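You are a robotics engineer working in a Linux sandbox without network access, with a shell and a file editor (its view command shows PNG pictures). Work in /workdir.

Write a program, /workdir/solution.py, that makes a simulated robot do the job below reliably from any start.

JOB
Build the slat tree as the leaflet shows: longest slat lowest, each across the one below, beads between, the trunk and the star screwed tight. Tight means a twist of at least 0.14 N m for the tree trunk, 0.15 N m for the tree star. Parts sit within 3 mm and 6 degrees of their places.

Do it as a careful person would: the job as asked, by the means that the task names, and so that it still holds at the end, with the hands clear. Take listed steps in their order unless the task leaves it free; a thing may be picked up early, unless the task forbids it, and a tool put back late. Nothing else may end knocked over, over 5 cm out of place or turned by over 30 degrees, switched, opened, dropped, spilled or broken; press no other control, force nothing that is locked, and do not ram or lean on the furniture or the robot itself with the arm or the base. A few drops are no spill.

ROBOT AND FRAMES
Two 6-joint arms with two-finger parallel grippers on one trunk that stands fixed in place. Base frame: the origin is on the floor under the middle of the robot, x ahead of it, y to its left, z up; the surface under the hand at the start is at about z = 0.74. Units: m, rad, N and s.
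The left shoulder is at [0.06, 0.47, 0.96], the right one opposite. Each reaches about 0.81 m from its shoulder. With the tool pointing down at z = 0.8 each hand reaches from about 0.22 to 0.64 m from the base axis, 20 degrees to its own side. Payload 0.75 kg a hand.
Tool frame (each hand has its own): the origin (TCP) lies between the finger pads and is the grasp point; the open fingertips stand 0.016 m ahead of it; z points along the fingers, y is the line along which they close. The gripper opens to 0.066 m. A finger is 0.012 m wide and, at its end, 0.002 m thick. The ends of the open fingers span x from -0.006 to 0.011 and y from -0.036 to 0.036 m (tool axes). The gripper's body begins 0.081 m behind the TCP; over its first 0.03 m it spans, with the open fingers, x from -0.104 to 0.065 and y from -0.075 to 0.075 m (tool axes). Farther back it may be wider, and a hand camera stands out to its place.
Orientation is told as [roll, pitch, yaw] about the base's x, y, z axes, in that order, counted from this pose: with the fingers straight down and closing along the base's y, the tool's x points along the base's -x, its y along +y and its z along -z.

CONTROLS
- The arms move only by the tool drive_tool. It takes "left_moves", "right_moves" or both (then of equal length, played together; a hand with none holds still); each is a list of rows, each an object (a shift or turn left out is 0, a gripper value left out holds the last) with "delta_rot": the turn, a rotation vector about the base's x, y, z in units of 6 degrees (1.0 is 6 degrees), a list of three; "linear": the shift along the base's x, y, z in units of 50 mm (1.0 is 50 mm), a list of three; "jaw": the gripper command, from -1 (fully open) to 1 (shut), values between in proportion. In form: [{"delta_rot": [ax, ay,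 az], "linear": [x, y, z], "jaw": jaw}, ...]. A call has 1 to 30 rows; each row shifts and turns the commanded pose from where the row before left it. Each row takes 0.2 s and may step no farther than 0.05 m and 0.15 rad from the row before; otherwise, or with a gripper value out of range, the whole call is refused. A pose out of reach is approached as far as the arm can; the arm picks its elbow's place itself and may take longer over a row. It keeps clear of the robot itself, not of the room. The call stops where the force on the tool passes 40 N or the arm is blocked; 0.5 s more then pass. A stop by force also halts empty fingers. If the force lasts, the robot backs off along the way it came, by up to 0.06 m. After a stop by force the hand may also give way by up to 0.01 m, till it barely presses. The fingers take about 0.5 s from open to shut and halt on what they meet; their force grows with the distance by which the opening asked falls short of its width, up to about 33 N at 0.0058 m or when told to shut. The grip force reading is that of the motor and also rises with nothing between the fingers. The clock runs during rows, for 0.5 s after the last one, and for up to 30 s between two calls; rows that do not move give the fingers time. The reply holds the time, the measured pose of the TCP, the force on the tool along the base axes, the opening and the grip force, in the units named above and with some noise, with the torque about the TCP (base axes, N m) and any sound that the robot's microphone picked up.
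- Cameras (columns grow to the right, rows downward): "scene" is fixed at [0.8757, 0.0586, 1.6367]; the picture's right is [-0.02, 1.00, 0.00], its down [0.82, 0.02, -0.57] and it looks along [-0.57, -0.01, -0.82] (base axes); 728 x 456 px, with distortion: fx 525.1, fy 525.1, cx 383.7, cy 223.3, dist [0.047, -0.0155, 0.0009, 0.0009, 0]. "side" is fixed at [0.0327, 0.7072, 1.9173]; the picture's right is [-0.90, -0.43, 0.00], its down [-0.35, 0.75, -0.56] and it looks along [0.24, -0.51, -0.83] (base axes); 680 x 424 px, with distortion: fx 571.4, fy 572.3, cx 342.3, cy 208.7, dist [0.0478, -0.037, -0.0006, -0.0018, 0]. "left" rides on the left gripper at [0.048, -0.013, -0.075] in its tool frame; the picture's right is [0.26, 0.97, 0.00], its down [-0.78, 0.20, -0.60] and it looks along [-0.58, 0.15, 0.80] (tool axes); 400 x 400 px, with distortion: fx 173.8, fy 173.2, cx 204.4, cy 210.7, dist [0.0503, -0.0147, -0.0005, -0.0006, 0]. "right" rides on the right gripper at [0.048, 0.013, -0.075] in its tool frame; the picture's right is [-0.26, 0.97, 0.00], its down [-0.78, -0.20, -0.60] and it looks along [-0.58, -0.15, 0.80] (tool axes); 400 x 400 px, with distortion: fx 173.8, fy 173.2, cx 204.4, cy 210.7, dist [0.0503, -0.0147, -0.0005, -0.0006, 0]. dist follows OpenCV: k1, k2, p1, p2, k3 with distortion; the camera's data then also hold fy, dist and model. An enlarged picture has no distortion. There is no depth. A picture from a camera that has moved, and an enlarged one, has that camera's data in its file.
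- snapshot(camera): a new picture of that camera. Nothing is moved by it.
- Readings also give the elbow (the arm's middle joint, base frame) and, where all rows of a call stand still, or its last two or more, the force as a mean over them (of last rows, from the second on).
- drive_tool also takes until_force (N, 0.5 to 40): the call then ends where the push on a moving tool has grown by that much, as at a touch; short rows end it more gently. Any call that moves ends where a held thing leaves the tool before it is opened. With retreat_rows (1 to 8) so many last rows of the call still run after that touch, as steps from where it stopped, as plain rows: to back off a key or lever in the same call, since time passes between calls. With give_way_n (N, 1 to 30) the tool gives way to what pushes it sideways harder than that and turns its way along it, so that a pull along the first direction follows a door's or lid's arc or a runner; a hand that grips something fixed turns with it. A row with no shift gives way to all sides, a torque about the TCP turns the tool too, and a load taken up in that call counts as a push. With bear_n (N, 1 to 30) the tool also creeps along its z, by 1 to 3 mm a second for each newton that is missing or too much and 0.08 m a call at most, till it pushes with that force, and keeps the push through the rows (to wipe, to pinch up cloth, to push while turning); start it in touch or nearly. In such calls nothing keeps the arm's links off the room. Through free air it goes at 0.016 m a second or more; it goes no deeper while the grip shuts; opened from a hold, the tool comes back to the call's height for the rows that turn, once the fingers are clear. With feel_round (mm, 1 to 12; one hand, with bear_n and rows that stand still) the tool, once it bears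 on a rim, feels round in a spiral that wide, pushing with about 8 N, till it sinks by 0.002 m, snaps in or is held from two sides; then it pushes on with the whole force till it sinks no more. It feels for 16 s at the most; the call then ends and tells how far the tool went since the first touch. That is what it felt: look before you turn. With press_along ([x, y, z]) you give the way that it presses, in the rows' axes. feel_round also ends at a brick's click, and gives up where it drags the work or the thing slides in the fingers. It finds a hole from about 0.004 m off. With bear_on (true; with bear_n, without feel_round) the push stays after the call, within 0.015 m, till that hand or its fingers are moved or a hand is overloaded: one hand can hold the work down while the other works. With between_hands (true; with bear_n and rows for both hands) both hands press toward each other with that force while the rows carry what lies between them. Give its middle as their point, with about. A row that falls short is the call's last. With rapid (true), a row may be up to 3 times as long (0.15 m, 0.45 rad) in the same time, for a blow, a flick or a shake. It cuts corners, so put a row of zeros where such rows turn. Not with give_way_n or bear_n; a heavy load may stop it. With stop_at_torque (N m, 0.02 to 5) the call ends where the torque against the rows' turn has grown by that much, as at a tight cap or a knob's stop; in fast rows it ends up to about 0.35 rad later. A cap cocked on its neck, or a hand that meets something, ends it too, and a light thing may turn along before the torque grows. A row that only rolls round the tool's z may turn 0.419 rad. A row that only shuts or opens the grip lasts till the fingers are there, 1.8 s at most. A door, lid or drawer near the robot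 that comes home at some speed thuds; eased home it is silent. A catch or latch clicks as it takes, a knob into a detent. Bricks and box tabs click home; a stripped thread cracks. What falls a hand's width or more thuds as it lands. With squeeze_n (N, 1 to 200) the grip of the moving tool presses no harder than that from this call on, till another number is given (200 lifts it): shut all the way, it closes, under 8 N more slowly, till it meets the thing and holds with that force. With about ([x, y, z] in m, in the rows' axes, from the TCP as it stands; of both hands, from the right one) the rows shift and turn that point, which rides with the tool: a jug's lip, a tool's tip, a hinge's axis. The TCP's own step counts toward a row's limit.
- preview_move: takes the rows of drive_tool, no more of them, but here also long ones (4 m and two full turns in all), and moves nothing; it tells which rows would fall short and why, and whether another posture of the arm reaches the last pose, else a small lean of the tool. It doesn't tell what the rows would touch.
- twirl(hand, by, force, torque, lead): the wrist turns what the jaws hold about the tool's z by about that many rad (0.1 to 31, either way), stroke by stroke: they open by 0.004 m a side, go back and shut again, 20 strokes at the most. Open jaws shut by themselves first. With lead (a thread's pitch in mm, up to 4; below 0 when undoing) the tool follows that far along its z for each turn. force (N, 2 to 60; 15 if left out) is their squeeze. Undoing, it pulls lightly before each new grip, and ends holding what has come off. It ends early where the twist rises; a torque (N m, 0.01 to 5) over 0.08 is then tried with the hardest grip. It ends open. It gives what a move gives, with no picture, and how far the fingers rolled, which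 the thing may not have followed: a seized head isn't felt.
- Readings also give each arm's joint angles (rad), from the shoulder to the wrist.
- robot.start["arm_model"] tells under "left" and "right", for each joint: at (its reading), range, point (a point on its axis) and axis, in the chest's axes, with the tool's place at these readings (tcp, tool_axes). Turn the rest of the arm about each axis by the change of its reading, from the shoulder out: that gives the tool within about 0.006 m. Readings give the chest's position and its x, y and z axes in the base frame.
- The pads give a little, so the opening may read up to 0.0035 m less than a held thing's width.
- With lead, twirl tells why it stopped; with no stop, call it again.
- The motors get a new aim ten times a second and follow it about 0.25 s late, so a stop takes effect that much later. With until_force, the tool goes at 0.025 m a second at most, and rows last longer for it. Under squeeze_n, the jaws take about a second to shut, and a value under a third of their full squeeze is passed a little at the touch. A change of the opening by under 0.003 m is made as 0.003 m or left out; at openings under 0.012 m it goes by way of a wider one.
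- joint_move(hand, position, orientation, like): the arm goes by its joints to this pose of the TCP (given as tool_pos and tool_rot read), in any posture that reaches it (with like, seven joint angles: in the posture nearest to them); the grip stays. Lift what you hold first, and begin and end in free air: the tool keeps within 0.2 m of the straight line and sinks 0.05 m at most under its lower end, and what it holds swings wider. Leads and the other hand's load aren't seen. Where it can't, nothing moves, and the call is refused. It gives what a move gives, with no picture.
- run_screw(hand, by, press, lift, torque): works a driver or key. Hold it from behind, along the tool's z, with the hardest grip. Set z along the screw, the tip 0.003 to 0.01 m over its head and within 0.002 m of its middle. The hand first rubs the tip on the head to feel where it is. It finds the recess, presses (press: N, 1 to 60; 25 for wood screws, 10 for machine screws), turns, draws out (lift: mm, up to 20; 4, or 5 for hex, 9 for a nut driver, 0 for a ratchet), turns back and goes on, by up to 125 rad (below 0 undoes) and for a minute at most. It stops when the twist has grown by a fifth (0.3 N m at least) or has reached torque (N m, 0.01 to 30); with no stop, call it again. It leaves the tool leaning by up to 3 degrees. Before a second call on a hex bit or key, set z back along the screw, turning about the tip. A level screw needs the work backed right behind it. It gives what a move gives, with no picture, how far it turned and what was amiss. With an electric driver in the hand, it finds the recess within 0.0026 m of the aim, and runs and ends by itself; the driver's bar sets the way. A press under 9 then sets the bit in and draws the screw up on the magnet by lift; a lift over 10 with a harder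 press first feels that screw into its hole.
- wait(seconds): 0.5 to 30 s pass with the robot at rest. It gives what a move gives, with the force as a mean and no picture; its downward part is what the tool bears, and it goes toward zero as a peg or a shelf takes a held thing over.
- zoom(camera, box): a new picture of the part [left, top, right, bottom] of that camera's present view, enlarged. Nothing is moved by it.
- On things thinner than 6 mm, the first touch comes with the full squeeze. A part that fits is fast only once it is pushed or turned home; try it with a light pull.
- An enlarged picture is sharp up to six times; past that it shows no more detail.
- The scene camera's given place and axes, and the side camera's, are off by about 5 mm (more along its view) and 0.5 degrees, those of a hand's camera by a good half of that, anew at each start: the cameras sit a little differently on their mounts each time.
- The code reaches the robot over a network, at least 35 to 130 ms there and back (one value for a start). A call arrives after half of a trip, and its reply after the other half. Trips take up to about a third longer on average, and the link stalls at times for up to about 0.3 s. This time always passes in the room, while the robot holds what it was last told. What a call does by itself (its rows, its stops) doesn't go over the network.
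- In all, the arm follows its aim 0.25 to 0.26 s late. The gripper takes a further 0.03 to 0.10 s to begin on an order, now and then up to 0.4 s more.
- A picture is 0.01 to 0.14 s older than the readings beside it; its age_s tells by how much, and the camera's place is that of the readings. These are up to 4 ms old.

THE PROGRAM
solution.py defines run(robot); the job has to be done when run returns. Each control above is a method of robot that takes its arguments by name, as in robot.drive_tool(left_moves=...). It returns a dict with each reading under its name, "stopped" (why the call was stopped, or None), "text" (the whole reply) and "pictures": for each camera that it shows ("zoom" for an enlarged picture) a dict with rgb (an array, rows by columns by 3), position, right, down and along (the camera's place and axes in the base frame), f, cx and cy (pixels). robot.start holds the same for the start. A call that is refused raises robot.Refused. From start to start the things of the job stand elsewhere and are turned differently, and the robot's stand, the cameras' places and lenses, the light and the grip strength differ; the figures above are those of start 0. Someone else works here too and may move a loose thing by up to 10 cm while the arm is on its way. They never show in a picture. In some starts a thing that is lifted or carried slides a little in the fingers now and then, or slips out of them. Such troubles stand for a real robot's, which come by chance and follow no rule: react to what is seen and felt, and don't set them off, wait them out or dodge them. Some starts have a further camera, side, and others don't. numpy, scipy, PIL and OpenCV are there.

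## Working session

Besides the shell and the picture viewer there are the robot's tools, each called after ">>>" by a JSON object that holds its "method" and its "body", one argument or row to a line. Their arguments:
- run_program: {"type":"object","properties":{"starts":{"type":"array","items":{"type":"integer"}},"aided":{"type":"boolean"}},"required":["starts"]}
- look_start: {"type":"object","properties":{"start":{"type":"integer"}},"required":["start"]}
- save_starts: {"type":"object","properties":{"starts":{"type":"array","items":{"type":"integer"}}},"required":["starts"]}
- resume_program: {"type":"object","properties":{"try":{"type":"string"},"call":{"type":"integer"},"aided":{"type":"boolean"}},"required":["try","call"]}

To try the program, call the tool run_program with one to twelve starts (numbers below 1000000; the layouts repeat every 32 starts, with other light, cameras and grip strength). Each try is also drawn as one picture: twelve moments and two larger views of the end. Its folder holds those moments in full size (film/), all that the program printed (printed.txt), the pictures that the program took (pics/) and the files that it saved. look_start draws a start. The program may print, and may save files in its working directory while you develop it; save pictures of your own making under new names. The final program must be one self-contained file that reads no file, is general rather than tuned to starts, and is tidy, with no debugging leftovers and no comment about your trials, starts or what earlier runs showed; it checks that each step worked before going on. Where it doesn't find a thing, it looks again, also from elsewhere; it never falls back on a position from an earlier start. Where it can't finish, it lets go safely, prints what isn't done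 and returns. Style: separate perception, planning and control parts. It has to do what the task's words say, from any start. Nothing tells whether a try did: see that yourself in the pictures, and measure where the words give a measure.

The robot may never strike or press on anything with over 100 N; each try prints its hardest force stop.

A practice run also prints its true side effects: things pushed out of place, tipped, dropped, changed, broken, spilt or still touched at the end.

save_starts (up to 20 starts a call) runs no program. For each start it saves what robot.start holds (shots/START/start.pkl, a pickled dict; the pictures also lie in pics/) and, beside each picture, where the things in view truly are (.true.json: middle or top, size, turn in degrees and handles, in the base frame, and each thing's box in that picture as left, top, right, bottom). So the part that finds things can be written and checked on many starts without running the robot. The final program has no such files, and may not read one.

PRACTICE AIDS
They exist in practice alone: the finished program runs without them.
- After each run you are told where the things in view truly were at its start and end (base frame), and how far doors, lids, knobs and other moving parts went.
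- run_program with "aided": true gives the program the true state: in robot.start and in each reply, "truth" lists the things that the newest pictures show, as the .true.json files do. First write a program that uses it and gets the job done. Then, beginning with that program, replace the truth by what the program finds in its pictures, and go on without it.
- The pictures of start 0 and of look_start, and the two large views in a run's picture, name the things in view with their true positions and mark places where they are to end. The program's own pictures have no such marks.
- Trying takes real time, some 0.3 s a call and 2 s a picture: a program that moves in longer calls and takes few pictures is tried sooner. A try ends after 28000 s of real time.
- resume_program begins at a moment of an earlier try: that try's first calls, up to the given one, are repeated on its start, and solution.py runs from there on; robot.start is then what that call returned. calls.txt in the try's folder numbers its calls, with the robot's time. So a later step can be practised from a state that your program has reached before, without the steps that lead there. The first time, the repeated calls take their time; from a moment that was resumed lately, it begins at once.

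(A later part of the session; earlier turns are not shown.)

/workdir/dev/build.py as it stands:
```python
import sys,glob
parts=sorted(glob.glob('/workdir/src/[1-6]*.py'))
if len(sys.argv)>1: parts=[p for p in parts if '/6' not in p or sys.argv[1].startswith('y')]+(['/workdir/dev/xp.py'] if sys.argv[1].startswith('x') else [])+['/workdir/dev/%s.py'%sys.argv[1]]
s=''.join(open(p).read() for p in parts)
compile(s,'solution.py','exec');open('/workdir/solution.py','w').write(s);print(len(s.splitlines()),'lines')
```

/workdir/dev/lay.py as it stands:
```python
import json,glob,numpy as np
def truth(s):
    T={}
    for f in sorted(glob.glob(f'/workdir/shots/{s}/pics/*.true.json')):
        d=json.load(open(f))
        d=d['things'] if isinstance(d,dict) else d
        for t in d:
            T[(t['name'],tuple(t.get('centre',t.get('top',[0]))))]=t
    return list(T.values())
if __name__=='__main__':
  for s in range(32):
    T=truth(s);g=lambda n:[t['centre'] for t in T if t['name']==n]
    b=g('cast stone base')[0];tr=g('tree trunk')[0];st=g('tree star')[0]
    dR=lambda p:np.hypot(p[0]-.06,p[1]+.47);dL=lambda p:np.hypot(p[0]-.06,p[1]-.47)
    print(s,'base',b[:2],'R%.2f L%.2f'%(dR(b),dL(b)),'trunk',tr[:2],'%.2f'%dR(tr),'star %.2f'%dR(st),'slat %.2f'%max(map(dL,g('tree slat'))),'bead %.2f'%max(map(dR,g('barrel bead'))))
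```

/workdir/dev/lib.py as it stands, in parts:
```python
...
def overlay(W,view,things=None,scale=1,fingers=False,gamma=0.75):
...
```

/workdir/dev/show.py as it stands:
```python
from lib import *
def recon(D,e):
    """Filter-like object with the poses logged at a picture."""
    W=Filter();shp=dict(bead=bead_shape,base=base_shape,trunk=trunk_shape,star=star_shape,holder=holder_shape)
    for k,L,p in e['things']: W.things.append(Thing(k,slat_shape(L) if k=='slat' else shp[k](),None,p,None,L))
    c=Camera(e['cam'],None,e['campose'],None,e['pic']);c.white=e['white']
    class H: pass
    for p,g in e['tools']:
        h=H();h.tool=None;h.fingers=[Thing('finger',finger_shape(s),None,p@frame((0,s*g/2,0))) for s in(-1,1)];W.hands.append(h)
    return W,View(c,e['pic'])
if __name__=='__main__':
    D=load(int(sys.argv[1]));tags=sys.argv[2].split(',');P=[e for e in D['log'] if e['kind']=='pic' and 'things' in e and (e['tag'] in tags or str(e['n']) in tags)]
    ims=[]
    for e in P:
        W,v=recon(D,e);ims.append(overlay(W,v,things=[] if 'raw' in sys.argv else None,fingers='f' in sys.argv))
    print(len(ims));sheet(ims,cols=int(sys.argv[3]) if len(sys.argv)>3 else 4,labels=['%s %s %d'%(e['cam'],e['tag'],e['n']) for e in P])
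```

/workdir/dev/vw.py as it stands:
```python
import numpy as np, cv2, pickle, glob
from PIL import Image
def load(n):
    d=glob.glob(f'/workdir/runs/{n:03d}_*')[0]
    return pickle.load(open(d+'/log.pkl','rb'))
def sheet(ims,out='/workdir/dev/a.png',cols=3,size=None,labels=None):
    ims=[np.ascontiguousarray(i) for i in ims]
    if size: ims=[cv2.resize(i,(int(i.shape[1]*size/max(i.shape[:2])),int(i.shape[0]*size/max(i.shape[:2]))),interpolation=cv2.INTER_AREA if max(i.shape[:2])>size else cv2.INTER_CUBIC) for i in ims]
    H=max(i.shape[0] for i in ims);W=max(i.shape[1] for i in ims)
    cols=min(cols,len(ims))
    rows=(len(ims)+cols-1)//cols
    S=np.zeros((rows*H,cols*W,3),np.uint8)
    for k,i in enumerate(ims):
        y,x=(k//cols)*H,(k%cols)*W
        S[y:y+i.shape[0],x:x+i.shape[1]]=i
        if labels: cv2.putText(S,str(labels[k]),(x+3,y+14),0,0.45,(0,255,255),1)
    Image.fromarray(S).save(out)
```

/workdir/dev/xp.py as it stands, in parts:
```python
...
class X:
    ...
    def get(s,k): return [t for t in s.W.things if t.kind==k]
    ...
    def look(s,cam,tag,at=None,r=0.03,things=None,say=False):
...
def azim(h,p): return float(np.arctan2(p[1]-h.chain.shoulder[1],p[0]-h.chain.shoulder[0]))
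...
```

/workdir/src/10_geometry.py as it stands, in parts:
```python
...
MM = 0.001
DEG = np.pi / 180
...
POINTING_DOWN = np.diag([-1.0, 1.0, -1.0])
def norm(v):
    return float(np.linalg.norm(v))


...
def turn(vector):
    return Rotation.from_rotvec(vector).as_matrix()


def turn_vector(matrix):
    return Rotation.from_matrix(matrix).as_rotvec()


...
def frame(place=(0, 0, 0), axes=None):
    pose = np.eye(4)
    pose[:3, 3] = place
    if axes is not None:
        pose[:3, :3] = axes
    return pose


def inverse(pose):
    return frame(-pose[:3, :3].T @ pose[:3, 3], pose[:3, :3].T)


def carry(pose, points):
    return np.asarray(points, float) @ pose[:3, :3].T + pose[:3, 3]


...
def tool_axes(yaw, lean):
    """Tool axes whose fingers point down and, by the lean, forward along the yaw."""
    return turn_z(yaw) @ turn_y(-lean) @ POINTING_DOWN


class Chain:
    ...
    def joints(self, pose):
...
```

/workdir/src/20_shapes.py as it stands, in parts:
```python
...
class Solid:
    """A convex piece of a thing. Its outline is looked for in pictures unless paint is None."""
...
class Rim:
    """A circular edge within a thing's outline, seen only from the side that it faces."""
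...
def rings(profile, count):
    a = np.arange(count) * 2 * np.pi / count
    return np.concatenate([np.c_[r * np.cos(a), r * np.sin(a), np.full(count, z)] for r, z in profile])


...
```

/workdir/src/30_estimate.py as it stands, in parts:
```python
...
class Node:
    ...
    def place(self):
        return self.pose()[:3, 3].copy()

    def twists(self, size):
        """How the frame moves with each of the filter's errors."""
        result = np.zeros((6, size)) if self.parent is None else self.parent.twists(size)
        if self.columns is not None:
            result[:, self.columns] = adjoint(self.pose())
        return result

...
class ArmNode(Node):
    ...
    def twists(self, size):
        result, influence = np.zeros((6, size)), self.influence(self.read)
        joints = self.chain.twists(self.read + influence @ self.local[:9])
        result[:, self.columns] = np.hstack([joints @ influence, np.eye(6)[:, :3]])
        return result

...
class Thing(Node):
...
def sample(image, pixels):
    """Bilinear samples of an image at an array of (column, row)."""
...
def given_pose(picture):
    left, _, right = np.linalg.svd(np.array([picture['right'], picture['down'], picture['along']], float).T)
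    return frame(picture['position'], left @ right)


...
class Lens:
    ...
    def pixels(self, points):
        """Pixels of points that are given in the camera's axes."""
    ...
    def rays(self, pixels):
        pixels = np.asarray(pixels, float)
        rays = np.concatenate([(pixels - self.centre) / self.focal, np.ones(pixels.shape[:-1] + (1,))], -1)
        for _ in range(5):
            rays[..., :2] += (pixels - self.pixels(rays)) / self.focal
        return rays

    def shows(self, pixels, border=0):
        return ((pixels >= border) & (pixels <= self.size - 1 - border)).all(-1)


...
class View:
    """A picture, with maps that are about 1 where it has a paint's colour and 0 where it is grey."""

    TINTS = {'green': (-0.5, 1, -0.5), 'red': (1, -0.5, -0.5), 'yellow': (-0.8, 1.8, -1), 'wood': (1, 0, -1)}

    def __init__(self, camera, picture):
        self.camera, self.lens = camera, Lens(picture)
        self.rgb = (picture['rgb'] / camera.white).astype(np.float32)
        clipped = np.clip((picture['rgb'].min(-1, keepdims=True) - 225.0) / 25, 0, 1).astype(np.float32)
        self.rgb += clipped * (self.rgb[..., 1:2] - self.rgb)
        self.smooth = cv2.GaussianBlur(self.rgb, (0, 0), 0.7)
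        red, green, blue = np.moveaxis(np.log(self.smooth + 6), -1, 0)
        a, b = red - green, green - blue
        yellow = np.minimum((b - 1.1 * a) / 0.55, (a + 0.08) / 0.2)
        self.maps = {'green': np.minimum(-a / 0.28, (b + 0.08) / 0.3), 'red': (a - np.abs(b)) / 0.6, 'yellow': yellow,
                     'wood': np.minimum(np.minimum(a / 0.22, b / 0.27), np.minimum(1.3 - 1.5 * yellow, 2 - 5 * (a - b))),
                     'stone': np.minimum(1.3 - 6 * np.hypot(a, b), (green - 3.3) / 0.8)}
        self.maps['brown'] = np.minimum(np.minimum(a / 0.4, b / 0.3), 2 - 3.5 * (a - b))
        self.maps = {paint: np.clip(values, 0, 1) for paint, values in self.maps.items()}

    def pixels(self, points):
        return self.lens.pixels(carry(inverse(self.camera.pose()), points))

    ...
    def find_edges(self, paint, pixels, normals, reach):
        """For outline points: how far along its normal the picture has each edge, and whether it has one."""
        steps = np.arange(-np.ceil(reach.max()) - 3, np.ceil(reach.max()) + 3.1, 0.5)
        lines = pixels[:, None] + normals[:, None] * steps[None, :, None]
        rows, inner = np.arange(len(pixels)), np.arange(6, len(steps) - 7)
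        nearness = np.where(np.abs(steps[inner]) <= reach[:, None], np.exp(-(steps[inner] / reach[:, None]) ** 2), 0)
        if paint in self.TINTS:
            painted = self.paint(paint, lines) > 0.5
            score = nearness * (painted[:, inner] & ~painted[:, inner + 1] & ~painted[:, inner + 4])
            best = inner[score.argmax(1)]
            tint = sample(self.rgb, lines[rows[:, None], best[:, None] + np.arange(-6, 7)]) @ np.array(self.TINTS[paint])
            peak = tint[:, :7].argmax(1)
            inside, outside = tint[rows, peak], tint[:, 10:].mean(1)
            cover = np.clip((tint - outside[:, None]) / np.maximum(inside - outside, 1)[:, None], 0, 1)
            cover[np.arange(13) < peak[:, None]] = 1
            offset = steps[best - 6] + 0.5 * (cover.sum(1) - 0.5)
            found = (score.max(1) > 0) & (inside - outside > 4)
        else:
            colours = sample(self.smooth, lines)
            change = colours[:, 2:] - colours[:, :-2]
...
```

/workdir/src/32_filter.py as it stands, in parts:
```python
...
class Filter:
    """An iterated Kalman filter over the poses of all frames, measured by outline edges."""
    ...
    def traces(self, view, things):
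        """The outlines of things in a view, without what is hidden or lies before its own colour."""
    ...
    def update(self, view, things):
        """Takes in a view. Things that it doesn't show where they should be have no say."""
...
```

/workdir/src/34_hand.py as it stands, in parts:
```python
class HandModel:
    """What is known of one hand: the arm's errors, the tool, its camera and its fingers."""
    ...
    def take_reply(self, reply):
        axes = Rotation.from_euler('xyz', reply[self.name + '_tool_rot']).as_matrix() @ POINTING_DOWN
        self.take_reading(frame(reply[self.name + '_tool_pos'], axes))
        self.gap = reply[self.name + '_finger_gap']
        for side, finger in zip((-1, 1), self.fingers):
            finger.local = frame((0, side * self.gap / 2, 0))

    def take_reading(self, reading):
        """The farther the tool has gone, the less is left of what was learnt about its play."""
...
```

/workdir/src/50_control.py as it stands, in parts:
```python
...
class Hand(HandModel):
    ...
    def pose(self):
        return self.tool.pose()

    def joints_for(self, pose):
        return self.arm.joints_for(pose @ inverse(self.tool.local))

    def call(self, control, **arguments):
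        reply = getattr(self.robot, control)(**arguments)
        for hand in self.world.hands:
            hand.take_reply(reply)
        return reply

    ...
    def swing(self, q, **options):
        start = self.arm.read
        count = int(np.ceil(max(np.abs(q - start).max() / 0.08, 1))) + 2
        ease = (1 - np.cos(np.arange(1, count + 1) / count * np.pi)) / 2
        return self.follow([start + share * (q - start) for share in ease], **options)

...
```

```bash
cd /workdir/dev; cat > lag2.py <<'E'
from lib import *
D=load(int(sys.argv[1]));st=D['start'];W=Filter();name=sys.argv[2];lo,hi=int(sys.argv[3]),int(sys.argv[4])
h=HandModel(W,name,st);cmd=frame(h.reading[:3,3]+[0,0,0.008],POINTING_DOWN)
for e in D['log']:
    rows=None
    if e['kind']=='move':
        h.take_reply(e['r']);rows=e['args'].get(name+'_moves')
    elif e['cam']==name: h.take_reading(given_pose(e['pic'])@inverse(h.camera.given))
    else: continue
    for r in rows or []:
        cmd=frame(cmd[:3,3]+0.05*np.array(r.get('linear',[0,0,0])),turn(6*DEG*np.array(r.get('delta_rot',[0,0,0])))@cmd[:3,:3])
    if lo<=e['n']<=hi: print(e['n'],e['kind'],len(rows or []),'read',h.reading[:3,3]*1000,'cmd-read',(cmd-h.reading)[:3,3]*1000,turn_vector(cmd[:3,:3]@h.reading[:3,:3].T)*1000,e['r']['clock'] if e['kind']=='move' else '')
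E
python lag2.py 7 right 30 60
```

```text
30 move 8 read [356.5 -14.7 970. ] cmd-read [ 3.87 -0.33  8.69] [13.34 -6.83 -7.71] 59.7
35 move 26 read [ 540.4 -217.   950.3] cmd-read [ 2.05 -0.03 21.15] [ 16.38 -34.43  -2.55] 66.7
36 pic 0 read [ 540.02 -216.81  950.11] cmd-read [ 2.43 -0.22 21.33] [ 14.83 -34.21  -2.68] 
37 pic 0 read [ 540.02 -216.81  950.22] cmd-read [ 2.43 -0.23 21.23] [ 14.74 -34.19  -2.64] 
38 move 1 read [ 540.2 -217.4  948.6] cmd-read [ 2.25  0.37 22.85] [ 16.38 -34.43  -2.55] 68.4
39 move 5 read [ 539.8 -215.4  904.4] cmd-read [2.38 0.84 5.32] [ 5.55 -9.04 -3.15] 70.0
40 pic 0 read [ 539.43 -215.31  904.07] cmd-read [2.76 0.76 5.65] [ 4.39 -9.73 -3.72] 
41 pic 0 read [ 539.41 -215.32  903.96] cmd-read [2.77 0.76 5.76] [ 4.41 -9.91 -3.73] 
42 move 3 read [ 540.  -215.3  894.1] cmd-read [2.31 0.46 5.79] [ 5.31 -9.62 -9.04] 71.8
43 move 1 read [ 539.9 -215.   891.3] cmd-read [2.41 0.16 8.59] [ 2.12 -7.91 -4.05] 72.8
44 pic 0 read [ 539.72 -214.86  891.38] cmd-read [2.59 0.02 8.52] [ 1.45 -7.71 -3.22] 
45 move 8 read [ 538.9 -215.5  940.6] cmd-read [ 3.06  1.18 18.89] [ 13.62 -25.27  -5.13] 75.3
46 pic 0 read [ 538.27 -215.34  940.79] cmd-read [ 3.69  1.02 18.69] [ 12.59 -25.11  -4.06] 
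47 pic 0 read [ 538.28 -215.34  940.91] cmd-read [ 3.68  1.01 18.58] [ 12.56 -24.89  -4.06] 
48 move 16 read [349.3 -20.  936.5] cmd-read [ 1.36  0.61 23.13] [ 33.9  -24.58  -7.8 ] 79.7
49 pic 0 read [348.87 -19.85 936.6 ] cmd-read [ 1.79  0.47 23.03] [ 33.78 -24.27  -7.01] 
50 pic 0 read [348.88 -19.84 936.71] cmd-read [ 1.78  0.46 22.93] [ 33.64 -24.14  -7.01] 
53 move 5 read [350.2 -21.2 927.7] cmd-read [ 2.04  0.31 20.58] [ 33.73 -20.96  -1.88] 82.9
54 pic 0 read [349.92 -21.02 927.52] cmd-read [ 2.32  0.14 20.75] [ 32.2  -20.94  -2.85] 
55 pic 0 read [349.83 -21.12 927.63] cmd-read [ 2.41  0.23 20.65] [ 32.1  -20.82  -2.81] 
58 move 5 read [349.1 -20.2 922.2] cmd-read [ 1.96  0.17 17.91] [ 28.22 -17.59  -3.91] 86.0
59 move 6 read [349.9 -21.  918.4] cmd-read [ 2.56  0.26 15.78] [ 24.7  -19.28  -1.34] 87.8
60 move 6 read [349.5 -20.6 915.9] cmd-read [ 1.67  0.78 14.24] [ 25.81 -13.01  -2.78] 89.7
```

```bash
cd /workdir/dev; cat > lag3.py <<'E'
from lib import *
def table(run,name):
    D=load(run);st=D['start'];W=Filter()
    h=HandModel(W,name,st);cmd=frame(h.reading[:3,3]+[0,0,0.008],POINTING_DOWN);q0=h.arm.read;out=[]
    for e in D['log']:
        if e['kind']!='move': continue
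        h.take_reply(e['r'])
        if 'args' in e:
            rows=e['args'].get(name+'_moves')
            if not rows: continue
            for r in rows:
                cmd=frame(cmd[:3,3]+0.05*np.array(r.get('linear',[0,0,0])),turn(6*DEG*np.array(r.get('delta_rot',[0,0,0])))@cmd[:3,:3])
        else:
            if e['h']!=name: continue
            cmd=frame(e['cp'],e['cR'])
        q=h.arm.read;r=e['r'];F=np.array(r.get(name+'_mean force') or r[name+'_contact_force']);T=np.array(r[name+'_ft_torque'])
        tau=-h.chain.twists(q).T@np.r_[F,T+np.cross(h.reading[:3,3],F)]
        out.append(dict(n=e.get('n',0),q=q,dq=q-q0,lag=h.chain.joints(cmd)-q,tau=tau,tag=e.get('tag',''),d=(cmd-h.reading)[:3,3],stop=r['stopped']));q0=q
    return out
if __name__=='__main__':
    f=lambda v:' '.join('%5.0f'%a for a in v*1000)
    for o in table(int(sys.argv[1]),sys.argv[2]): print('%3d'%o['n'],o['tag'][:5].ljust(5),'dq',f(o['dq']),'| lag',f(o['lag']),'| tau',' '.join('%5.2f'%a for a in o['tau']),o['stop'] or '')
E
python lag3.py 7 right
```

```text
  2       dq    -9    43   143   -25  -209 -1051 | lag    -1    -7    -2    -1     1    -1 | tau  0.01  0.73 -0.04 -0.07 -0.36 -0.05 
  4 grid  dq  -345  -180   413     4  -231   701 | lag    -8   -26    -4     1     3     1 | tau -0.05 -0.07  2.46 -0.06  1.49 -0.03 
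  6 grid  dq   472   360  -340    -7   -33 -1622 | lag     5    -9    -9    -6     2     8 | tau  0.02  0.35 -0.42 -0.02 -0.31 -0.01 
  8 grid  dq  -265  -168  -118    13   301  2547 | lag    -5   -29   -18     4    10     3 | tau  0.23 -1.58 -0.44  0.16  0.58  0.02 
  9 grid  dq   -33   -22   -17     4    38   297 | lag    -4   -28   -14     3     5     4 | tau -0.24 -1.36  0.09 -0.00  0.81  0.05 
 11 grid  dq   289   592  -395   -16  -199 -1632 | lag     5    -0   -27    -2    13     3 | tau  0.17 -0.15 -1.85 -0.03 -1.65  0.00 
 15 stud  dq    44  -313   830  -413 -1010   439 | lag     3   -32    -5    13     7   -13 | tau  0.01 -1.44  1.40  0.01  0.64 -0.03 
 19 stud  dq   -48   337  -817   425   970 -1841 | lag    -1    -8   -14    -3     5     3 | tau -0.07 -0.25 -1.83 -0.01 -1.41 -0.00 
 23 stud  dq    -1    11   -18     6    21  2536 | lag    -3   -11   -11     0     3     1 | tau  0.27 -0.25 -1.76  0.00 -1.33 -0.02 
 24 stud  dq    -0    -0     1     1    -4   428 | lag    -4   -13   -10     2     6     5 | tau -0.09  0.13 -0.67  0.04 -0.59  0.05 
 30 sbase dq     2  -109  -366     1   480     7 | lag    -7    -1   -27     2    13     1 | tau -0.79 -1.53 -3.23 -0.35 -2.62 -0.00 
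 35 scol  dq  -502   -10    85   -18   -75 -1689 | lag    -1   -28   -20    -2    10     1 | tau -0.07  0.91  3.68  0.08  3.28  0.00 
 38 tip   dq    -0    -2    10     0    -7    -0 | lag    -1   -25   -30    -2    17     1 | tau -0.23  0.15  2.47  0.04  2.47  0.01 
 39 tip   dq    -0    12   125    10  -141    -5 | lag    -1    -1   -16     1     6     2 | tau  0.20  1.77  0.68  0.20 -0.39  0.01 
 42 tip   dq    -0     9    19    -0   -26     0 | lag    -1    -3   -13     0     6     8 | tau -0.02  1.51  0.63  0.09 -0.30  0.01 
 43 tip   dq    -0    -0    10     2   -13     5 | lag    -1    -3   -23    -2    18     3 | tau -0.13  3.82  3.45  0.08  1.17  0.05 
 45 held  dq     1   -11  -145    -2   171     5 | lag    -1   -12   -42     0    25     4 | tau  0.07 -1.69 -1.83 -0.10 -0.82 -0.02 
 48 heldz dq   518   -71   142   -19  -106   516 | lag    -0   -38    -9    -3     5     7 | tau  0.04  0.42  3.62  0.01  3.12  0.01 
 53 sheld dq    -0    -0    30    -7   -32     2 | lag    -3   -37    -2     0    -0    -1 | tau -0.07  0.17  3.14 -0.04  2.73  0.01 
 58 sheld dq    -0    -2    22     8   -27    -2 | lag    -3   -32    -2     0     1     1 | tau  0.09  0.60  2.69  0.02  2.06 -0.01 
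 59 sheld dq    -0    -1    14    -5   -15     1 | lag    -3   -28    -2    -3    -1    -1 | tau -0.27  0.61  2.51 -0.19  1.97  0.01 
 60 sheld dq     0     0     8     2   -11     0 | lag    -3   -26    -1     3    -2    -0 | tau -0.13  0.56  1.73  0.08  1.21 -0.00 
 61 sheld dq     0    -1     6    -1    -7     1 | lag    -3   -22     1     4    -6    -1 | tau -0.11  0.53  1.44  0.03  0.91  0.01 
 62 sheld dq    -6     1     2    -1   -23     1 | lag     3     3     8     5     6    -1 | tau  0.60  5.79  4.05  0.26  0.71 -0.03 
```

```bash
cd /workdir; cat > dev/x2.py <<'E'

def main(x):
    L,R,W=x.L,x.R,x.W
    L.swing(L.joints_for(frame((0.30,0.33,1.0),tool_axes(-0.5,0))))
    def d(tag,rows,**k):
        x.robot.tag=tag;R.call('drive_tool',right_moves=rows,**k)
    Z=lambda z,n=1:[dict(linear=[0,0,z/50])]*n
    for p in ((0.33,-0.02,0.96),(0.33,-0.2,0.90)):
        x.robot.tag='go';R.swing(R.joints_for(frame(p,tool_axes(azim(R,p),0))),rest=2)
        d('down',Z(-10,4))
        for i in range(2): d('zero',Z(0))
        d('zero5',Z(0,5))
        d('jaw',[dict(jaw=0.)]);d('jaw',[dict(jaw=1.)]);d('jaw0',[dict(jaw=-1.,linear=[0,0,0])]);d('zero',Z(0))
        d('up',Z(10,4));d('zero',Z(0));d('zero5',Z(0,5))
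        d('jaw',[dict(jaw=0.)]);d('jaw',[dict(jaw=-1.)])
        d('down',Z(-10,2))
        for i in range(8): d('d1',Z(-1))
        for i in range(4): d('d3',Z(-1,3))
        x.robot.tag='wait';R.call('wait',seconds=2)
        d('zero',Z(0))
        d('up',Z(10,4))
        R.aim=R.arm.read+R.SAG+R.DRAG*np.array([0,-1,-1,0,1,0])
E
python dev/build.py x2
```

```text
949 lines
```

>>> {"method": "run_program", "body": {
  "starts": [19],
  "aided": true
}}

```text
start 19: the program ran to its end; ended at 77 s after 61 calls; force stops 0; side effects: none; picture: runs/008_start19/film.png
truly, at the start (base frame, m): cast stone base middle [0.357, -0.018, 0.758], turned -49.0 degrees; tree slat middle [0.366, 0.179, 0.745], turned -94.0 degrees; barrel bead middle [0.221, -0.077, 0.747], turned -161.0 degrees; tree slat middle [0.549, 0.13, 0.745], turned -88.0 degrees; barrel bead middle [0.288, -0.121, 0.747], turned 62.0 degrees; tree slat middle [0.255, 0.235, 0.745], turned -97.0 degrees; barrel bead middle [0.322, -0.233, 0.747], turned 144.0 degrees; tree slat middle [0.48, 0.17, 0.745], turned -93.0 degrees; barrel bead middle [0.433, -0.152, 0.747], turned -178.0 degrees; tree slat middle [0.314, 0.193, 0.745], turned -97.0 degrees; barrel bead middle [0.392, -0.242, 0.747], turned -155.0 degrees; tree slat middle [0.43, 0.188, 0.745], turned -89.0 degrees; tree trunk middle [0.54, -0.215, 0.838], turned 161.0 degrees; tree star middle [0.514, -0.291, 0.781], turned -109.0 degrees; trunk holder middle [0.527, -0.253, 0.748], turned -109.0 degrees; ring quarter middle [0.276, -0.435, 0.749], turned -92.0 degrees
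truly, at the end (base frame, m): cast stone base middle [0.357, -0.018, 0.758], turned -49.0 degrees; tree slat middle [0.366, 0.179, 0.745], turned -94.0 degrees; barrel bead middle [0.221, -0.077, 0.747], turned -161.0 degrees; tree slat middle [0.549, 0.13, 0.745], turned -88.0 degrees; barrel bead middle [0.288, -0.121, 0.747], turned 62.0 degrees; tree slat middle [0.255, 0.235, 0.745], turned -97.0 degrees; barrel bead middle [0.322, -0.233, 0.747], turned 144.0 degrees; tree slat middle [0.48, 0.17, 0.745], turned -93.0 degrees; barrel bead middle [0.433, -0.152, 0.747], turned -178.0 degrees; tree slat middle [0.314, 0.193, 0.745], turned -97.0 degrees; barrel bead middle [0.392, -0.242, 0.747], turned -155.0 degrees; tree slat middle [0.43, 0.188, 0.745], turned -89.0 degrees; tree trunk middle [0.54, -0.215, 0.838], turned 161.0 degrees; tree star middle [0.514, -0.291, 0.781], turned -109.0 degrees; trunk holder middle [0.527, -0.253, 0.748], turned -109.0 degrees; ring quarter middle [0.276, -0.435, 0.749], turned -92.0 degrees
```

```bash
cd /workdir/dev; cat > lag4.py <<'E'
from lib import *
D=load(int(sys.argv[1]));st=D['start'];W=Filter();name=sys.argv[2]
h=HandModel(W,name,st);cmd=frame(h.reading[:3,3]+[0,0,0.008],POINTING_DOWN);q0=h.arm.read;p0=h.reading[:3,3];J0=np.array(st[name+'_joint angles'])
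for e in D['log']:
    if e['kind']!='move': continue
    h.take_reply(e['r'])
    rows=e['args'].get(name+'_moves')
    if not rows and e['call']!='wait': continue
    for r in rows or []:
        cmd=frame(cmd[:3,3]+0.05*np.array(r.get('linear',[0,0,0])),turn(6*DEG*np.array(r.get('delta_rot',[0,0,0])))@cmd[:3,:3])
    q=h.arm.read;J=np.array(e['r'][name+'_joint angles'])
    f=lambda v:' '.join('%4.0f'%a for a in v*1000);g=lambda v:' '.join('%5.1f'%a for a in v)
    print(e['tag'].ljust(5),'dp',g((h.reading[:3,3]-p0)*1000),'dJ',f((J-J0)[[0,1,3,4,5,6]]),'| lag',f(h.chain.joints(cmd)-q),'| F',g(e['r'].get(name+'_mean force') or e['r'][name+'_contact_force']))
    q0=q;p0=h.reading[:3,3];J0=J
E
python lag4.py 8 right
```

```text
go    dp  11.9 132.9 -80.4 dJ  148  444 -432  -21  -39 -880 | lag    4   -2  -26   -5    7    3 | F  -5.7 -10.0  -1.5
down  dp   1.8   3.1 -35.5 dJ    0   20   83    0 -117    2 | lag    4   -8    0   -5   -0    6 | F   1.5   0.3   3.3
zero  dp   0.1  -0.1  -0.9 dJ    0    0    0    0   -1    0 | lag    5   -9   -2   -5    3    6 | F   0.4   0.1   2.6
zero  dp   0.0  -0.1  -0.2 dJ    0    2    2    0    0    0 | lag    5   -8   -3   -5    3    6 | F   0.2   0.2   3.1
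zero5 dp  -0.2   0.3  -0.4 dJ    0    0    0    0    0    0 | lag    4  -10   -1   -5    2    5 | F   0.1  -0.2   2.5
jaw   dp   0.1  -0.3  -0.8 dJ    0    2    0    0    0    0 | lag    5  -11   -2   -5    2    6 | F  -1.7  -2.9   1.6
jaw   dp   0.0  -0.1  -0.8 dJ    0    0    0    0    0    0 | lag    5  -12   -4   -5    5    6 | F  -2.3  -4.2   0.9
jaw0  dp   0.1  -0.1  -0.1 dJ    0    2    0   -2    0    0 | lag    4  -12   -5   -3    5    7 | F   0.8   1.4   0.6
zero  dp   0.0   0.0   0.0 dJ    0    0    0    0    0    0 | lag    4  -12   -5   -3    5    7 | F   0.5   1.3   0.7
up    dp  -1.2  -0.9  28.5 dJ    2    0  -94    0  118    0 | lag    4  -26  -17   -4    9    4 | F  -2.3  -3.6  -3.3
zero  dp   0.0   0.1   0.4 dJ    0    0   -2    0    0    0 | lag    3  -26  -15   -4    7    4 | F  -0.7  -1.1  -2.6
zero5 dp  -0.2   0.2   0.2 dJ    0   -2    0    0    0    0 | lag    3  -27  -14   -4    6    3 | F   0.1  -0.4  -2.1
jaw   dp   0.5   0.2   0.1 dJ    0    0    0   -1   -2    0 | lag    3  -27  -13   -2    8    1 | F   2.3   3.9  -0.4
jaw   dp   0.2  -0.1   0.0 dJ    0    0    0    0    0   -2 | lag    3  -25  -17   -2   11    4 | F   2.3   3.4  -0.3
down  dp   0.4   0.2 -14.9 dJ    0    0   51    0  -57    2 | lag    3  -22   -4   -1    3    6 | F   4.3   5.9   3.4
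d1    dp  -0.1   0.0  -0.3 dJ    0    0    0    0   -2    0 | lag    3  -22   -3   -1    1    6 | F   0.9   2.3   0.0
d1    dp   0.2   0.3   0.0 dJ    0    0    0    0   -2    0 | lag    3  -21   -1   -1   -0    6 | F   2.1   5.2   1.4
d1    dp  -0.3  -0.3  -1.2 dJ    0    0    5    0   -3    0 | lag    3  -20   -4   -1    2    5 | F   4.5   5.2   1.7
d1    dp   0.0   0.0  -0.1 dJ    0    0    0    0    0    0 | lag    3  -19   -2   -1   -1    5 | F   1.9   1.7   1.9
d1    dp   0.2   0.4  -0.1 dJ    0    0    0    0   -4    0 | lag    3  -19    1   -2   -2    6 | F   3.0   4.6   2.3
d1    dp   0.0  -0.6  -1.5 dJ    0    0    5    0   -3    0 | lag    4  -17   -4   -2    1    6 | F   3.0   5.7   1.5
d1    dp  -0.1  -0.1  -0.2 dJ    0    0    2    0    0    0 | lag    4  -17   -1   -2   -3    6 | F   1.8   2.6   2.2
d1    dp  -0.2   0.1  -1.7 dJ    0    0    5    0   -5    0 | lag    3  -18   -3   -2   -0    6 | F   2.3   5.1   3.0
d3    dp   0.4   0.9  -0.8 dJ    0    0    2    0   -9    0 | lag    3  -16    1   -1   -0    5 | F   2.3   4.1   2.8
d3    dp   0.3   0.2  -1.3 dJ    0    0    5    0   -7    0 | lag    3  -15    4   -2   -3    6 | F   1.2   3.1   2.5
d3    dp   0.1   0.2  -1.4 dJ    0    0    4    0   -7    0 | lag    3  -13    7   -2   -5    6 | F   1.6   1.7   2.9
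d3    dp  -0.2  -0.5  -3.6 dJ    0    0   12    0  -12    0 | lag    4  -11    2   -2   -2    6 | F   0.4   0.5   3.1
wait  dp  -0.2   0.2  -0.7 dJ    0    2    0    0    0    0 | lag    3  -14    4   -2   -3    6 | F   0.6   0.6   2.9
zero  dp  -0.1   0.0  -0.3 dJ    0    0    2    0    0    0 | lag    3  -14    3   -2   -2    6 | F   0.0   0.1   2.5
up    dp  -1.5  -1.8  26.6 dJ    2    0  -91    0  115    0 | lag    2  -26  -20   -2    9    2 | F  -2.0  -2.5  -4.0
go    dp  -0.8 -181.0 -46.6 dJ -246 -454  900   14 -468  -10 | lag    0  -30    2   -5    1   12 | F   5.8   6.5  -1.7
down  dp   0.6   0.1 -30.4 dJ   -2   44   56   -2 -120    3 | lag    1   -4   -0   -4   -0   10 | F   0.9   0.3   3.7
zero  dp  -0.2  -0.2  -0.6 dJ    0    1    2    0   -2    0 | lag    1   -6   -1   -4   -1   10 | F  -0.0   0.1   2.9
zero  dp  -0.1  -0.1  -0.1 dJ    0    0    0    0    0    0 | lag    1   -6   -1   -4   -0    8 | F  -0.1   0.2   2.8
zero5 dp   0.0  -0.2  -0.3 dJ    0    0    0    0    0    0 | lag    1   -6   -2   -4    1    8 | F  -0.2   0.0   2.9
jaw   dp   0.7   0.3  -0.8 dJ   -2    0    2    0   -5   -3 | lag    2   -8   -3   -4    6   11 | F   0.6   0.9   2.6
jaw   dp  -0.8  -1.1  -1.1 dJ    0    0    5    0   -4    0 | lag    3   -7   -8   -5    9   15 | F   1.2   1.6   1.9
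jaw0  dp  -0.1   0.0  -0.1 dJ    0    0    0    2    0    1 | lag    3   -7   -9   -5   11   13 | F   0.8   0.9   1.3
zero  dp   0.0  -0.1  -0.1 dJ    0    0    0    0    0    0 | lag    3   -7   -9   -5   11   13 | F   0.4   0.2   1.3
up    dp  -2.4  -1.7  29.0 dJ    0  -45  -45    0  117   -1 | lag    2  -29  -18   -5   16   10 | F   1.1   1.0  -4.7
zero  dp   0.0   0.1   0.3 dJ    0    0   -2    0    0    0 | lag    1  -29  -17   -5   15   10 | F   0.6   0.8  -5.2
zero5 dp   0.2   0.3   0.3 dJ    0   -2    0    0    0    0 | lag    1  -28  -16   -5   15   10 | F   0.8   1.0  -4.9
jaw   dp   0.0  -0.3   0.6 dJ    0    0   -2    0    5   -2 | lag    2  -27  -16   -5   12   11 | F   0.3  -0.1  -4.4
jaw   dp  -0.2  -0.1   0.6 dJ    0    0   -2    0    6    0 | lag    2  -28  -12   -5    5   11 | F   0.0  -0.1  -4.7
down  dp   3.6   3.1  -8.5 dJ    0   12   14    0  -56    2 | lag    3   -8    2   -5   -1   12 | F   1.1   1.7   3.7
d1    dp   0.1   0.4  -1.5 dJ    0    4    2    0   -4    0 | lag    2  -11    4   -5   -3   12 | F   0.2   0.0   2.8
d1    dp  -0.2  -0.3  -0.9 dJ    0    0    2    0   -3    0 | lag    2   -9    1   -5    0   12 | F   0.4   1.3   4.3
d1    dp  -0.1  -0.4  -0.7 dJ    0    2    2    0   -2    0 | lag    3   -7    0   -5   -0   13 | F   0.0   1.2   2.6
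d1    dp  -0.1   0.3  -0.9 dJ    0    1    1    0   -3    0 | lag    2   -7    1   -5   -1   12 | F   0.5  -0.2   2.9
d1    dp   0.0  -0.3  -0.9 dJ    0    0    2    0   -2    0 | lag    3   -8    2   -5   -3   12 | F   0.6   0.5   3.5
d1    dp  -0.1  -0.3  -0.9 dJ    0    2    2    0   -4    0 | lag    3   -7    1   -5   -3   13 | F   0.3   0.3   3.3
d1    dp  -0.2   0.5  -0.7 dJ    0    2    0    0   -1    0 | lag    2   -7    2   -5   -5   12 | F   1.1   0.4   4.0
d1    dp  -0.1  -0.6  -1.9 dJ    0    2    5    0   -7    0 | lag    3   -6   -2   -5    1   12 | F   0.8   1.1   2.4
d3    dp   0.0   0.0  -2.8 dJ    0    7    0    0   -6    0 | lag    3   -7    0   -5   -3   13 | F  -0.4  -0.9   3.3
d3    dp   1.0   0.6  -3.1 dJ    0    7    2    0  -10    0 | lag    3  -10    4   -5   -3   13 | F   0.1  -0.5   2.9
d3    dp  -0.4  -0.3  -3.1 dJ    0    5    5    0  -11    0 | lag    3   -9    2   -5   -2   13 | F   0.1   0.3   4.3
d3    dp   0.1   0.0  -2.1 dJ    0    3    4    0   -6    0 | lag    3   -8    4   -5   -5   14 | F   0.6  -0.1   3.5
wait  dp  -0.3  -0.3  -0.5 dJ    0    2    0    0    0    0 | lag    3   -7    1   -5   -3   13 | F   0.3  -0.1   2.9
zero  dp   0.0   0.2  -0.3 dJ    0    0    0    0    0    0 | lag    3   -9    2   -5   -4   13 | F  -0.3  -0.3   2.7
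up    dp  -3.6  -3.0  27.0 dJ    0  -47  -37    0  108    0 | lag    2  -29  -19   -5   14   11 | F   0.9   0.4  -5.5
```

```bash
cd /workdir/dev; cat > reach.py <<'E'
from lay import *
S=np.array([.06,.47,.96]);rows=[]
for s in range(32):
    seen=set()
    for t in truth(s):
        if t['name']!='tree slat' or t['size'][0] in seen: continue
        seen.add(t['size'][0]);L=t['size'][0];c=np.array(t['centre']);c[2]=.757
        def st(off,lean):
            return min(np.linalg.norm(c-off*u+.2*(np.array([0,0,np.cos(lean)])-np.sin(lean)*u)-S) for u in [k*np.array([np.cos(np.radians(t['yaw'])),np.sin(np.radians(t['yaw'])),0]) for k in(1,-1)])
        off=min(.03,L/2-.02)
        a=st(off,np.radians(30));b=min(st(o,np.radians(l)) for o in(0,off,L/2-.02) for l in(0,10,20,30,40,52))
        if a>.585: print(s,L,c[:2],t['yaw'],'std %.3f best %.3f vert %.3f'%(a,b,st(0,0)))
E
python reach.py
```

```text
3 0.165 [0.595 0.14 ] -104.0 std 0.603 best 0.600 vert 0.629
7 0.165 [0.652 0.226] -92.0 std 0.608 best 0.603 vert 0.640
7 0.115 [0.575 0.128] -113.0 std 0.609 best 0.608 vert 0.618
15 0.165 [0.651 0.287] -104.0 std 0.626 best 0.618 vert 0.619
25 0.165 [0.646 0.143] -87.0 std 0.613 best 0.590 vert 0.671
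26 0.165 [0.644 0.182] -91.0 std 0.608 best 0.597 vert 0.651
26 0.065 [0.568 0.099] -111.0 std 0.610 best 0.610 vert 0.629
27 0.165 [0.639 0.215] -96.0 std 0.607 best 0.604 vert 0.633
28 0.165 [0.582 0.07 ] -90.0 std 0.588 best 0.558 vert 0.658
31 0.165 [0.696 0.229] -76.0 std 0.616 best 0.589 vert 0.680
```

```bash
cd /workdir/dev; cat > col2.py <<'E'
from show import *
import matplotlib; matplotlib.use('Agg')
E
python -c "import matplotlib" 2>&1; cat > col2.py <<'E'
from show import *
D=load(7)
for e in D['log']:
    if e['kind']!='pic' or 'things' not in e or e['tag'] not in('tip','heldz','sheld','scol','stud','near','grid'): continue
    W,v=recon(D,e);t=[t for t in W.things if t.kind=='trunk'][0]
    out=[]
    for z in (.015,.06,.1,.14,.18):
        px=v.pixels(carry(t.pose(),[[0,0,z]]))
        if v.lens.shows(px,2)[0]:
            c=sample(v.smooth,px)[0];l=np.log(c+6);out.append('%3d:(%3d %.2f %.2f)'%(z*1000,c[1],l[0]-l[1],l[1]-l[2]))
    if out: print(e['cam'][:2],e['tag'],e['n'],' '.join(out))
E
python col2.py | head -40
```

```text
Traceback (most recent call last):
  File "<string>", line 1, in <module>
    import matplotlib
ModuleNotFoundError: No module named 'matplotlib'
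ri grid 3  15:( 49 0.37 0.33)  60:(108 0.22 0.49) 100:(113 0.23 0.64) 140:(113 0.23 0.70) 180:( 69 0.08 0.16)
ri grid 5  15:( 52 0.38 0.39)  60:(119 0.21 0.53) 100:(104 0.23 0.53) 140:(114 0.22 0.64) 180:(141 0.15 0.54)
ri grid 10  15:( 75 0.33 0.25)  60:( 49 0.04 0.02) 100:( 48 0.03 0.03) 140:( 36 0.04 0.02) 180:( 38 0.03 0.01)
ri near 25  15:( 48 0.38 0.32)  60:(103 0.20 0.52)
sc scol 33  15:(103 -0.00 -0.03)
si scol 34  15:( 42 0.39 0.37)  60:( 94 0.30 0.97)
ri near 36  15:( 75 0.31 0.29)  60:(103 0.30 0.45) 100:(115 0.28 0.54) 140:(118 0.26 0.59) 180:(109 0.26 0.97)
ri tip 37 140:( 94 0.31 0.66) 180:( 63 0.29 1.00)
ri near 40  15:( 71 0.32 0.26)  60:( 99 0.31 0.57) 100:(105 0.30 0.69) 140:(105 0.30 0.82) 180:( 90 0.27 0.99)
ri tip 41 100:( 78 0.35 0.73) 140:( 81 0.35 0.86) 180:( 63 0.29 1.03)
ri heldz 47  15:( 57 0.31 0.25)  60:( 92 0.26 0.55) 100:( 45 0.08 0.07)
ri heldz 50  15:( 61 0.29 0.22)  60:( 81 0.24 0.54) 100:( 39 0.07 0.05)
sc sheld 51  15:( 15 0.20 0.08)  60:( 26 0.11 0.08)
si sheld 52  15:( 67 0.30 0.26)  60:(117 0.23 0.93)
ri heldz 55  15:( 77 0.28 0.19)  60:( 96 0.24 0.55) 100:( 50 0.06 0.04)
sc sheld 56  15:( 27 0.09 0.07)  60:( 26 0.13 0.09)
si sheld 57  15:( 66 0.31 0.26)  60:(117 0.23 0.90)
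sc sheld 63  15:( 24 0.13 0.10)  60:( 25 0.10 0.16)
si sheld 64  15:( 62 0.31 0.27)  60:(117 0.23 0.77)
sc sheld 66  15:( 26 0.11 0.07)  60:( 23 0.15 0.12)
si sheld 67  15:( 62 0.32 0.29)  60:(183 -0.00 0.00)
```

```bash
cd /workdir; python - <<'E'
import re
p='src/30_estimate.py';s=open(p).read()
s=s.replace("""    TINTS = {'green': (-0.5, 1, -0.5), 'red': (1, -0.5, -0.5), 'yellow': (-0.8, 1.8, -1), 'wood': (1, 0, -1)}
""","""    TINTS = ('green', 'red', 'yellow', 'wood')
""")
s=s.replace("""        yellow = np.minimum((b - 1.1 * a) / 0.55, (a + 0.08) / 0.2)
""","""        yellow = np.minimum(np.minimum((b - a) / 0.33, b / 0.6), (a + 0.08) / 0.2)
""")
s=s.replace("np.minimum(1.3 - 1.5 * yellow, 2 - 5 * (a - b))","np.minimum(1.5 - 5 * (b - a), 1.0 - 10 * (a - b))")
s=s.replace("np.minimum(np.minimum(a / 0.4, b / 0.3), 2 - 3.5 * (a - b))","np.minimum(np.minimum(a / 0.35, b / 0.25), 2 - 3.5 * (a - b))")
s=s.replace("""            tint = sample(self.rgb, lines[rows[:, None], best[:, None] + np.arange(-6, 7)]) @ np.array(self.TINTS[paint])
""","""            colours = sample(self.rgb, lines[rows[:, None], best[:, None] + np.arange(-6, 7)])
            # Only the hue that the ground lacks is measured, so shadows beside the edge have no say.
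            ground = colours[:, 10:].mean(1) + 1
            hue = colours[:, :4].mean(1) + 1
            hue -= ground * ((hue * ground).sum(1) / (ground ** 2).sum(1))[:, None]
            tint = np.einsum('nsc,nc->ns', colours, hue / (np.linalg.norm(hue, axis=1)[:, None] + 1e-6))
""")
open(p,'w').write(s)
E
cat > dev/fitshape.py <<'E'
from show import *
from scipy.optimize import least_squares
from scipy.sparse import lil_matrix
P0=dict(sw=23.6,sh=10.8,sp=12,sc=.7,sl=0,hr=3.6,hz=.8,br=10.5,bh=15,b0=7.5,b1=9.8,bz1=2.2,bz2=5,
 R0=47,R1=44.5,BH=24,sr=4,st=37,cr=13,ch=33,cc=1,rr=3,th=186,tseat=5,SH=67,SR=28,SI=13.4,ST=11.5,sseat=8,so=11,HL=75,HW=30,HH=15.5)
def shapes(P,kind,L):
    globals().update(P);M=lambda pts:np.array(pts,float)*MM;rg=lambda pr:rings(np.array(pr)*MM,48)
    if kind=='slat':
        lay=[]
        for z,i in((0,sc),(sc,0),(sh-sc,0),(sh,sc)):
            e,s=L*500+sl-1.41*i,sw/2-i;p=sp*s/(sw/2)
            lay+=[(e,0,z),(e-p,s,z),(p-e,s,z),(-e,0,z),(p-e,-s,z),(e-p,-s,z)]
        return [('green',M(lay)),('hole',rg([(hr,sh-hz)]))]
    if kind=='bead': return [('red',rg([(b0,0),(b1,bz1),(br,bz2),(br,bh-bz2),(b1,bh-bz1),(b0,bh)])),('hole',rg([(hr,bh-hz)]))]
    if kind=='base': return [('stone',rg([(R0,0),(R1,BH)])),('yellow',rg([(sr,BH),(sr,st-1),(sr-1,st)])),('stone',rg([(R1,BH)]))]
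    if kind=='trunk': return [('brown',rg([(cr-cc,0),(cr,cc),(cr,ch-cc),(cr-cc,ch)])),('yellow',rg([(rr,ch),(rr,th-1),(rr-1,th)]))]
    if kind=='holder': return [('wood',M([[x,y,z] for x in(-HL,HL) for y in(-HW,HW) for z in(0,HH)]))]
    if kind=='star':
        out=[('yellow',rg([(so,0),(so,10),(5.5,26)]))]
        for k in range(5):
            c=[np.array([0,SH-SR])+r*np.array([np.sin(a),np.cos(a)]) for r,a in((0,0),(SI,(72*k-36)*DEG),(SR,72*k*DEG),(SI,(72*k+36)*DEG))]
            out.append(('yellow',M([[x,s*ST/2,z] for x,z in c for s in(-1,1)])))
        return out
def build(P,kind,L):
    o=[]
    for paint,pts in shapes(P,kind,L):
        if np.ptp(pts[:,2])==0: o.append(Rim(norm(pts[0,:2]),pts[0,2],paint))
        else: o.append(Solid(pts,paint,pts[::4] if len(pts)>=96 else None))
    return o
runs=[int(a) for a in sys.argv[1].split(',')];upto=[int(a) for a in sys.argv[2].split(',')]
views=[];things=[]
for run,last in zip(runs,upto):
    D=load(run);E=[e for e in D['log'] if e['kind']=='pic' and 'things' in e and e['n']<=last and e['cam'] in('left','right','side')]
    idx=[]
    for k,L,p in E[-1]['things']: idx.append(len(things));things.append([k,L,p.copy(),p.copy()])
    for e in E:
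        W,v=recon(D,e);views.append([W,v,idx,e['campose'].copy()])
keys=list(P0);P=dict(P0);nT,nV=len(things),len(views)
x=np.zeros(len(keys)+6*nT+6*nV)
def unpack(x):
    P={k:P0[k]+a for k,a in zip(keys,x)};T=x[len(keys):len(keys)+6*nT].reshape(-1,6);V=x[len(keys)+6*nT:].reshape(-1,6)
    mv=lambda p,d:p@frame(d[:3]*MM,turn(d[3:]*DEG))
    return P,[mv(t[3],d) for t,d in zip(things,T)],[mv(v[3],d) for v,d in zip(views,V)]
sig=np.r_[[1.5]*len(keys),np.concatenate([[.4,.4,.5 if t[0] in('trunk','star') else .01,*([.5,.5] if t[0]=='trunk' else [.01,.01]),.5] for t in things]),np.tile([.7,.7,.7,.15,.15,.15],nV)]
for rnd,rmm in enumerate((2.0,1.2,0.8)):
    P,T,V=unpack(x);obs=[]
    for vi,(W,v,idx,_) in enumerate(views):
        v.camera.local=V[vi];W.things=[Thing(things[i][0],build(P,*things[i][:2]),None,T[i]) for i in idx]
        for t in W.traces(v,W.things):
            pts=carry(t.thing.pose(),t.points);px=v.pixels(pts);ppm=v.lens.focal[0]/norm(pts.mean(0)-v.camera.place())*MM
            if ppm<1.2: continue
            o,f=v.find_edges(t.piece.paint,px,t.normals,np.full(len(px),2+rmm*ppm))
            if f.sum()<5: continue
            tg=v.lens.rays((px+t.normals*o[:,None])[f])[:,:2]
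            obs.append((vi,idx[W.things.index(t.thing)],t.thing.shape.index(t.piece),tg,t.normals[f],v.lens.focal[0]/np.hypot(.4,.1*ppm)*np.sqrt(min(1,25/f.sum()))))
    def res(x):
        P,T,V=unpack(x);S={};out=[x/sig]
        for vi,ti,pi,tg,n,w in obs:
            key=tuple(things[ti][:2])
            if key not in S: S[key]=shapes(P,*key)
            c=carry(inverse(V[vi])@T[ti],S[key][pi][1]);c=c[:,:2]/np.maximum(c[:,2:],.01)
            out.append(w*((n@c.T).max(1)-(n*tg).sum(1)))
        return np.concatenate(out)
    m=len(res(x));sp_=lil_matrix((m,len(x)));sp_[np.arange(len(x)),np.arange(len(x))]=1;r=len(x)
    for vi,ti,pi,tg,n,w in obs:
        a=len(keys);sp_[r:r+len(tg),:a]=1;sp_[r:r+len(tg),a+6*ti:a+6*ti+6]=1;b=a+6*nT+6*vi;sp_[r:r+len(tg),b:b+6]=1;r+=len(tg)
    from scipy.optimize._numdiff import approx_derivative,group_columns
    sp_=sp_.tocsr();g=group_columns(sp_)
    for it in range(4):
        f=res(x);J=approx_derivative(res,x,method='2-point',abs_step=1e-3,f0=f,sparsity=(sp_,g));w=1/(1+(f/(1.5 if rnd else 3))**2);w[:len(x)]=1
        A=(J.T@J.multiply(w[:,None])).toarray();x=x-np.linalg.solve(A,J.T@(w*f))
    print('round',rnd,'median',np.median(np.abs(f[len(x):])),len(obs))
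sd=np.sqrt(np.diag(np.linalg.inv(A)));P,T,V=unpack(x)
print(' '.join('%s=%.2f(%.2f)'%(k,P[k],s) for k,s in zip(keys,sd)))
print([(t[0],round((p[2,3]-.74)*1000,2)) for t,p in zip(things,T) if t[0] in('trunk','star')])
ims=[]
for vi,(W,v,idx,_) in enumerate(views):
    v.camera.local=V[vi];W.things=[Thing(things[i][0],build(P,*things[i][:2]),None,T[i]) for i in idx]
    if v.lens.distortion is None: ims.append(overlay(W,v))
sheet(ims,cols=5,size=380)
E
cat > dev/x3.py <<'E'

def main(x):
    L,R,W=x.L,x.R,x.W
    base,trunk,star=x.get('base')[0],x.get('trunk')[0],x.get('star')[0]
    def at(h,p,yaw,lean): h.swing(h.joints_for(frame(p,tool_axes(yaw*DEG,lean*DEG))),rest=3)
    def views(h,c,list_,r,tag):
        for yaw,lean,d,z in list_:
            a=yaw*DEG;p=np.array([c[0]-d*np.cos(a),c[1]-d*np.sin(a),z])
            at(h,p,yaw,lean);x.look(h.name,'near')
            for k,(pt,rr) in enumerate(r): x.look(h.name,tag,pt,rr)
    for p,yaw in [((0.33,0.15,0.98),-60),((0.36,0.3,0.93),0),((0.3,0.15,0.88),-120)]:
        at(L,p,yaw,0);x.look('left','grid')
    s=sorted(x.get('slat'),key=lambda t:t.length)
    views(L,s[0].place(),[(-90,0,0,.80),(-90,30,0.02,.79),(-10,35,0.05,.79),(-170,0,0,.80)],[(s[0].place()+[0,0,.005],.04),(s[0].place()+[0,0,.011],.012)],'slat')
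    views(L,s[1].place(),[(-20,35,0.05,.79),(-90,0,0,.80)],[(s[1].place()+[0,0,.005],.05)],'slat')
    at(L,(0.30,0.33,1.0),-30,0)
    for p,yaw in [((0.33,-0.15,0.98),60),((0.36,-0.3,0.93),0),((0.3,-0.1,0.88),120)]:
        at(R,p,yaw,0);x.look('right','grid')
    b=min(x.get('bead'),key=lambda t:norm(t.place()[:2]-[.32,-.23])).place()
    views(R,b,[(50,0,0,.79),(50,35,.04,.785),(120,30,0,.79)],[(b+[0,0,.007],.018)],'bead')
    b=base.place()
    views(R,b,[(50,0,0,.83),(50,35,.08,.79),(110,30,.02,.82),(10,30,.03,.81)],[(b+[0,0,.012],.06),(b+[0,0,.03],.015)],'base')
    t=trunk.place();s=star.place();c=(t+s)/2
    at(R,(0.33,-0.25,0.9),0,0)
    views(R,c,[(-15,35,.12,.80),(10,25,.10,.84),(45,25,.12,.84)],[(s+[0,0,.035],.04),(t+[0,0,.02],.03),(t+[0,0,.17],.03)],'holder')
E
python dev/build.py x3
```

```text
957 lines
```

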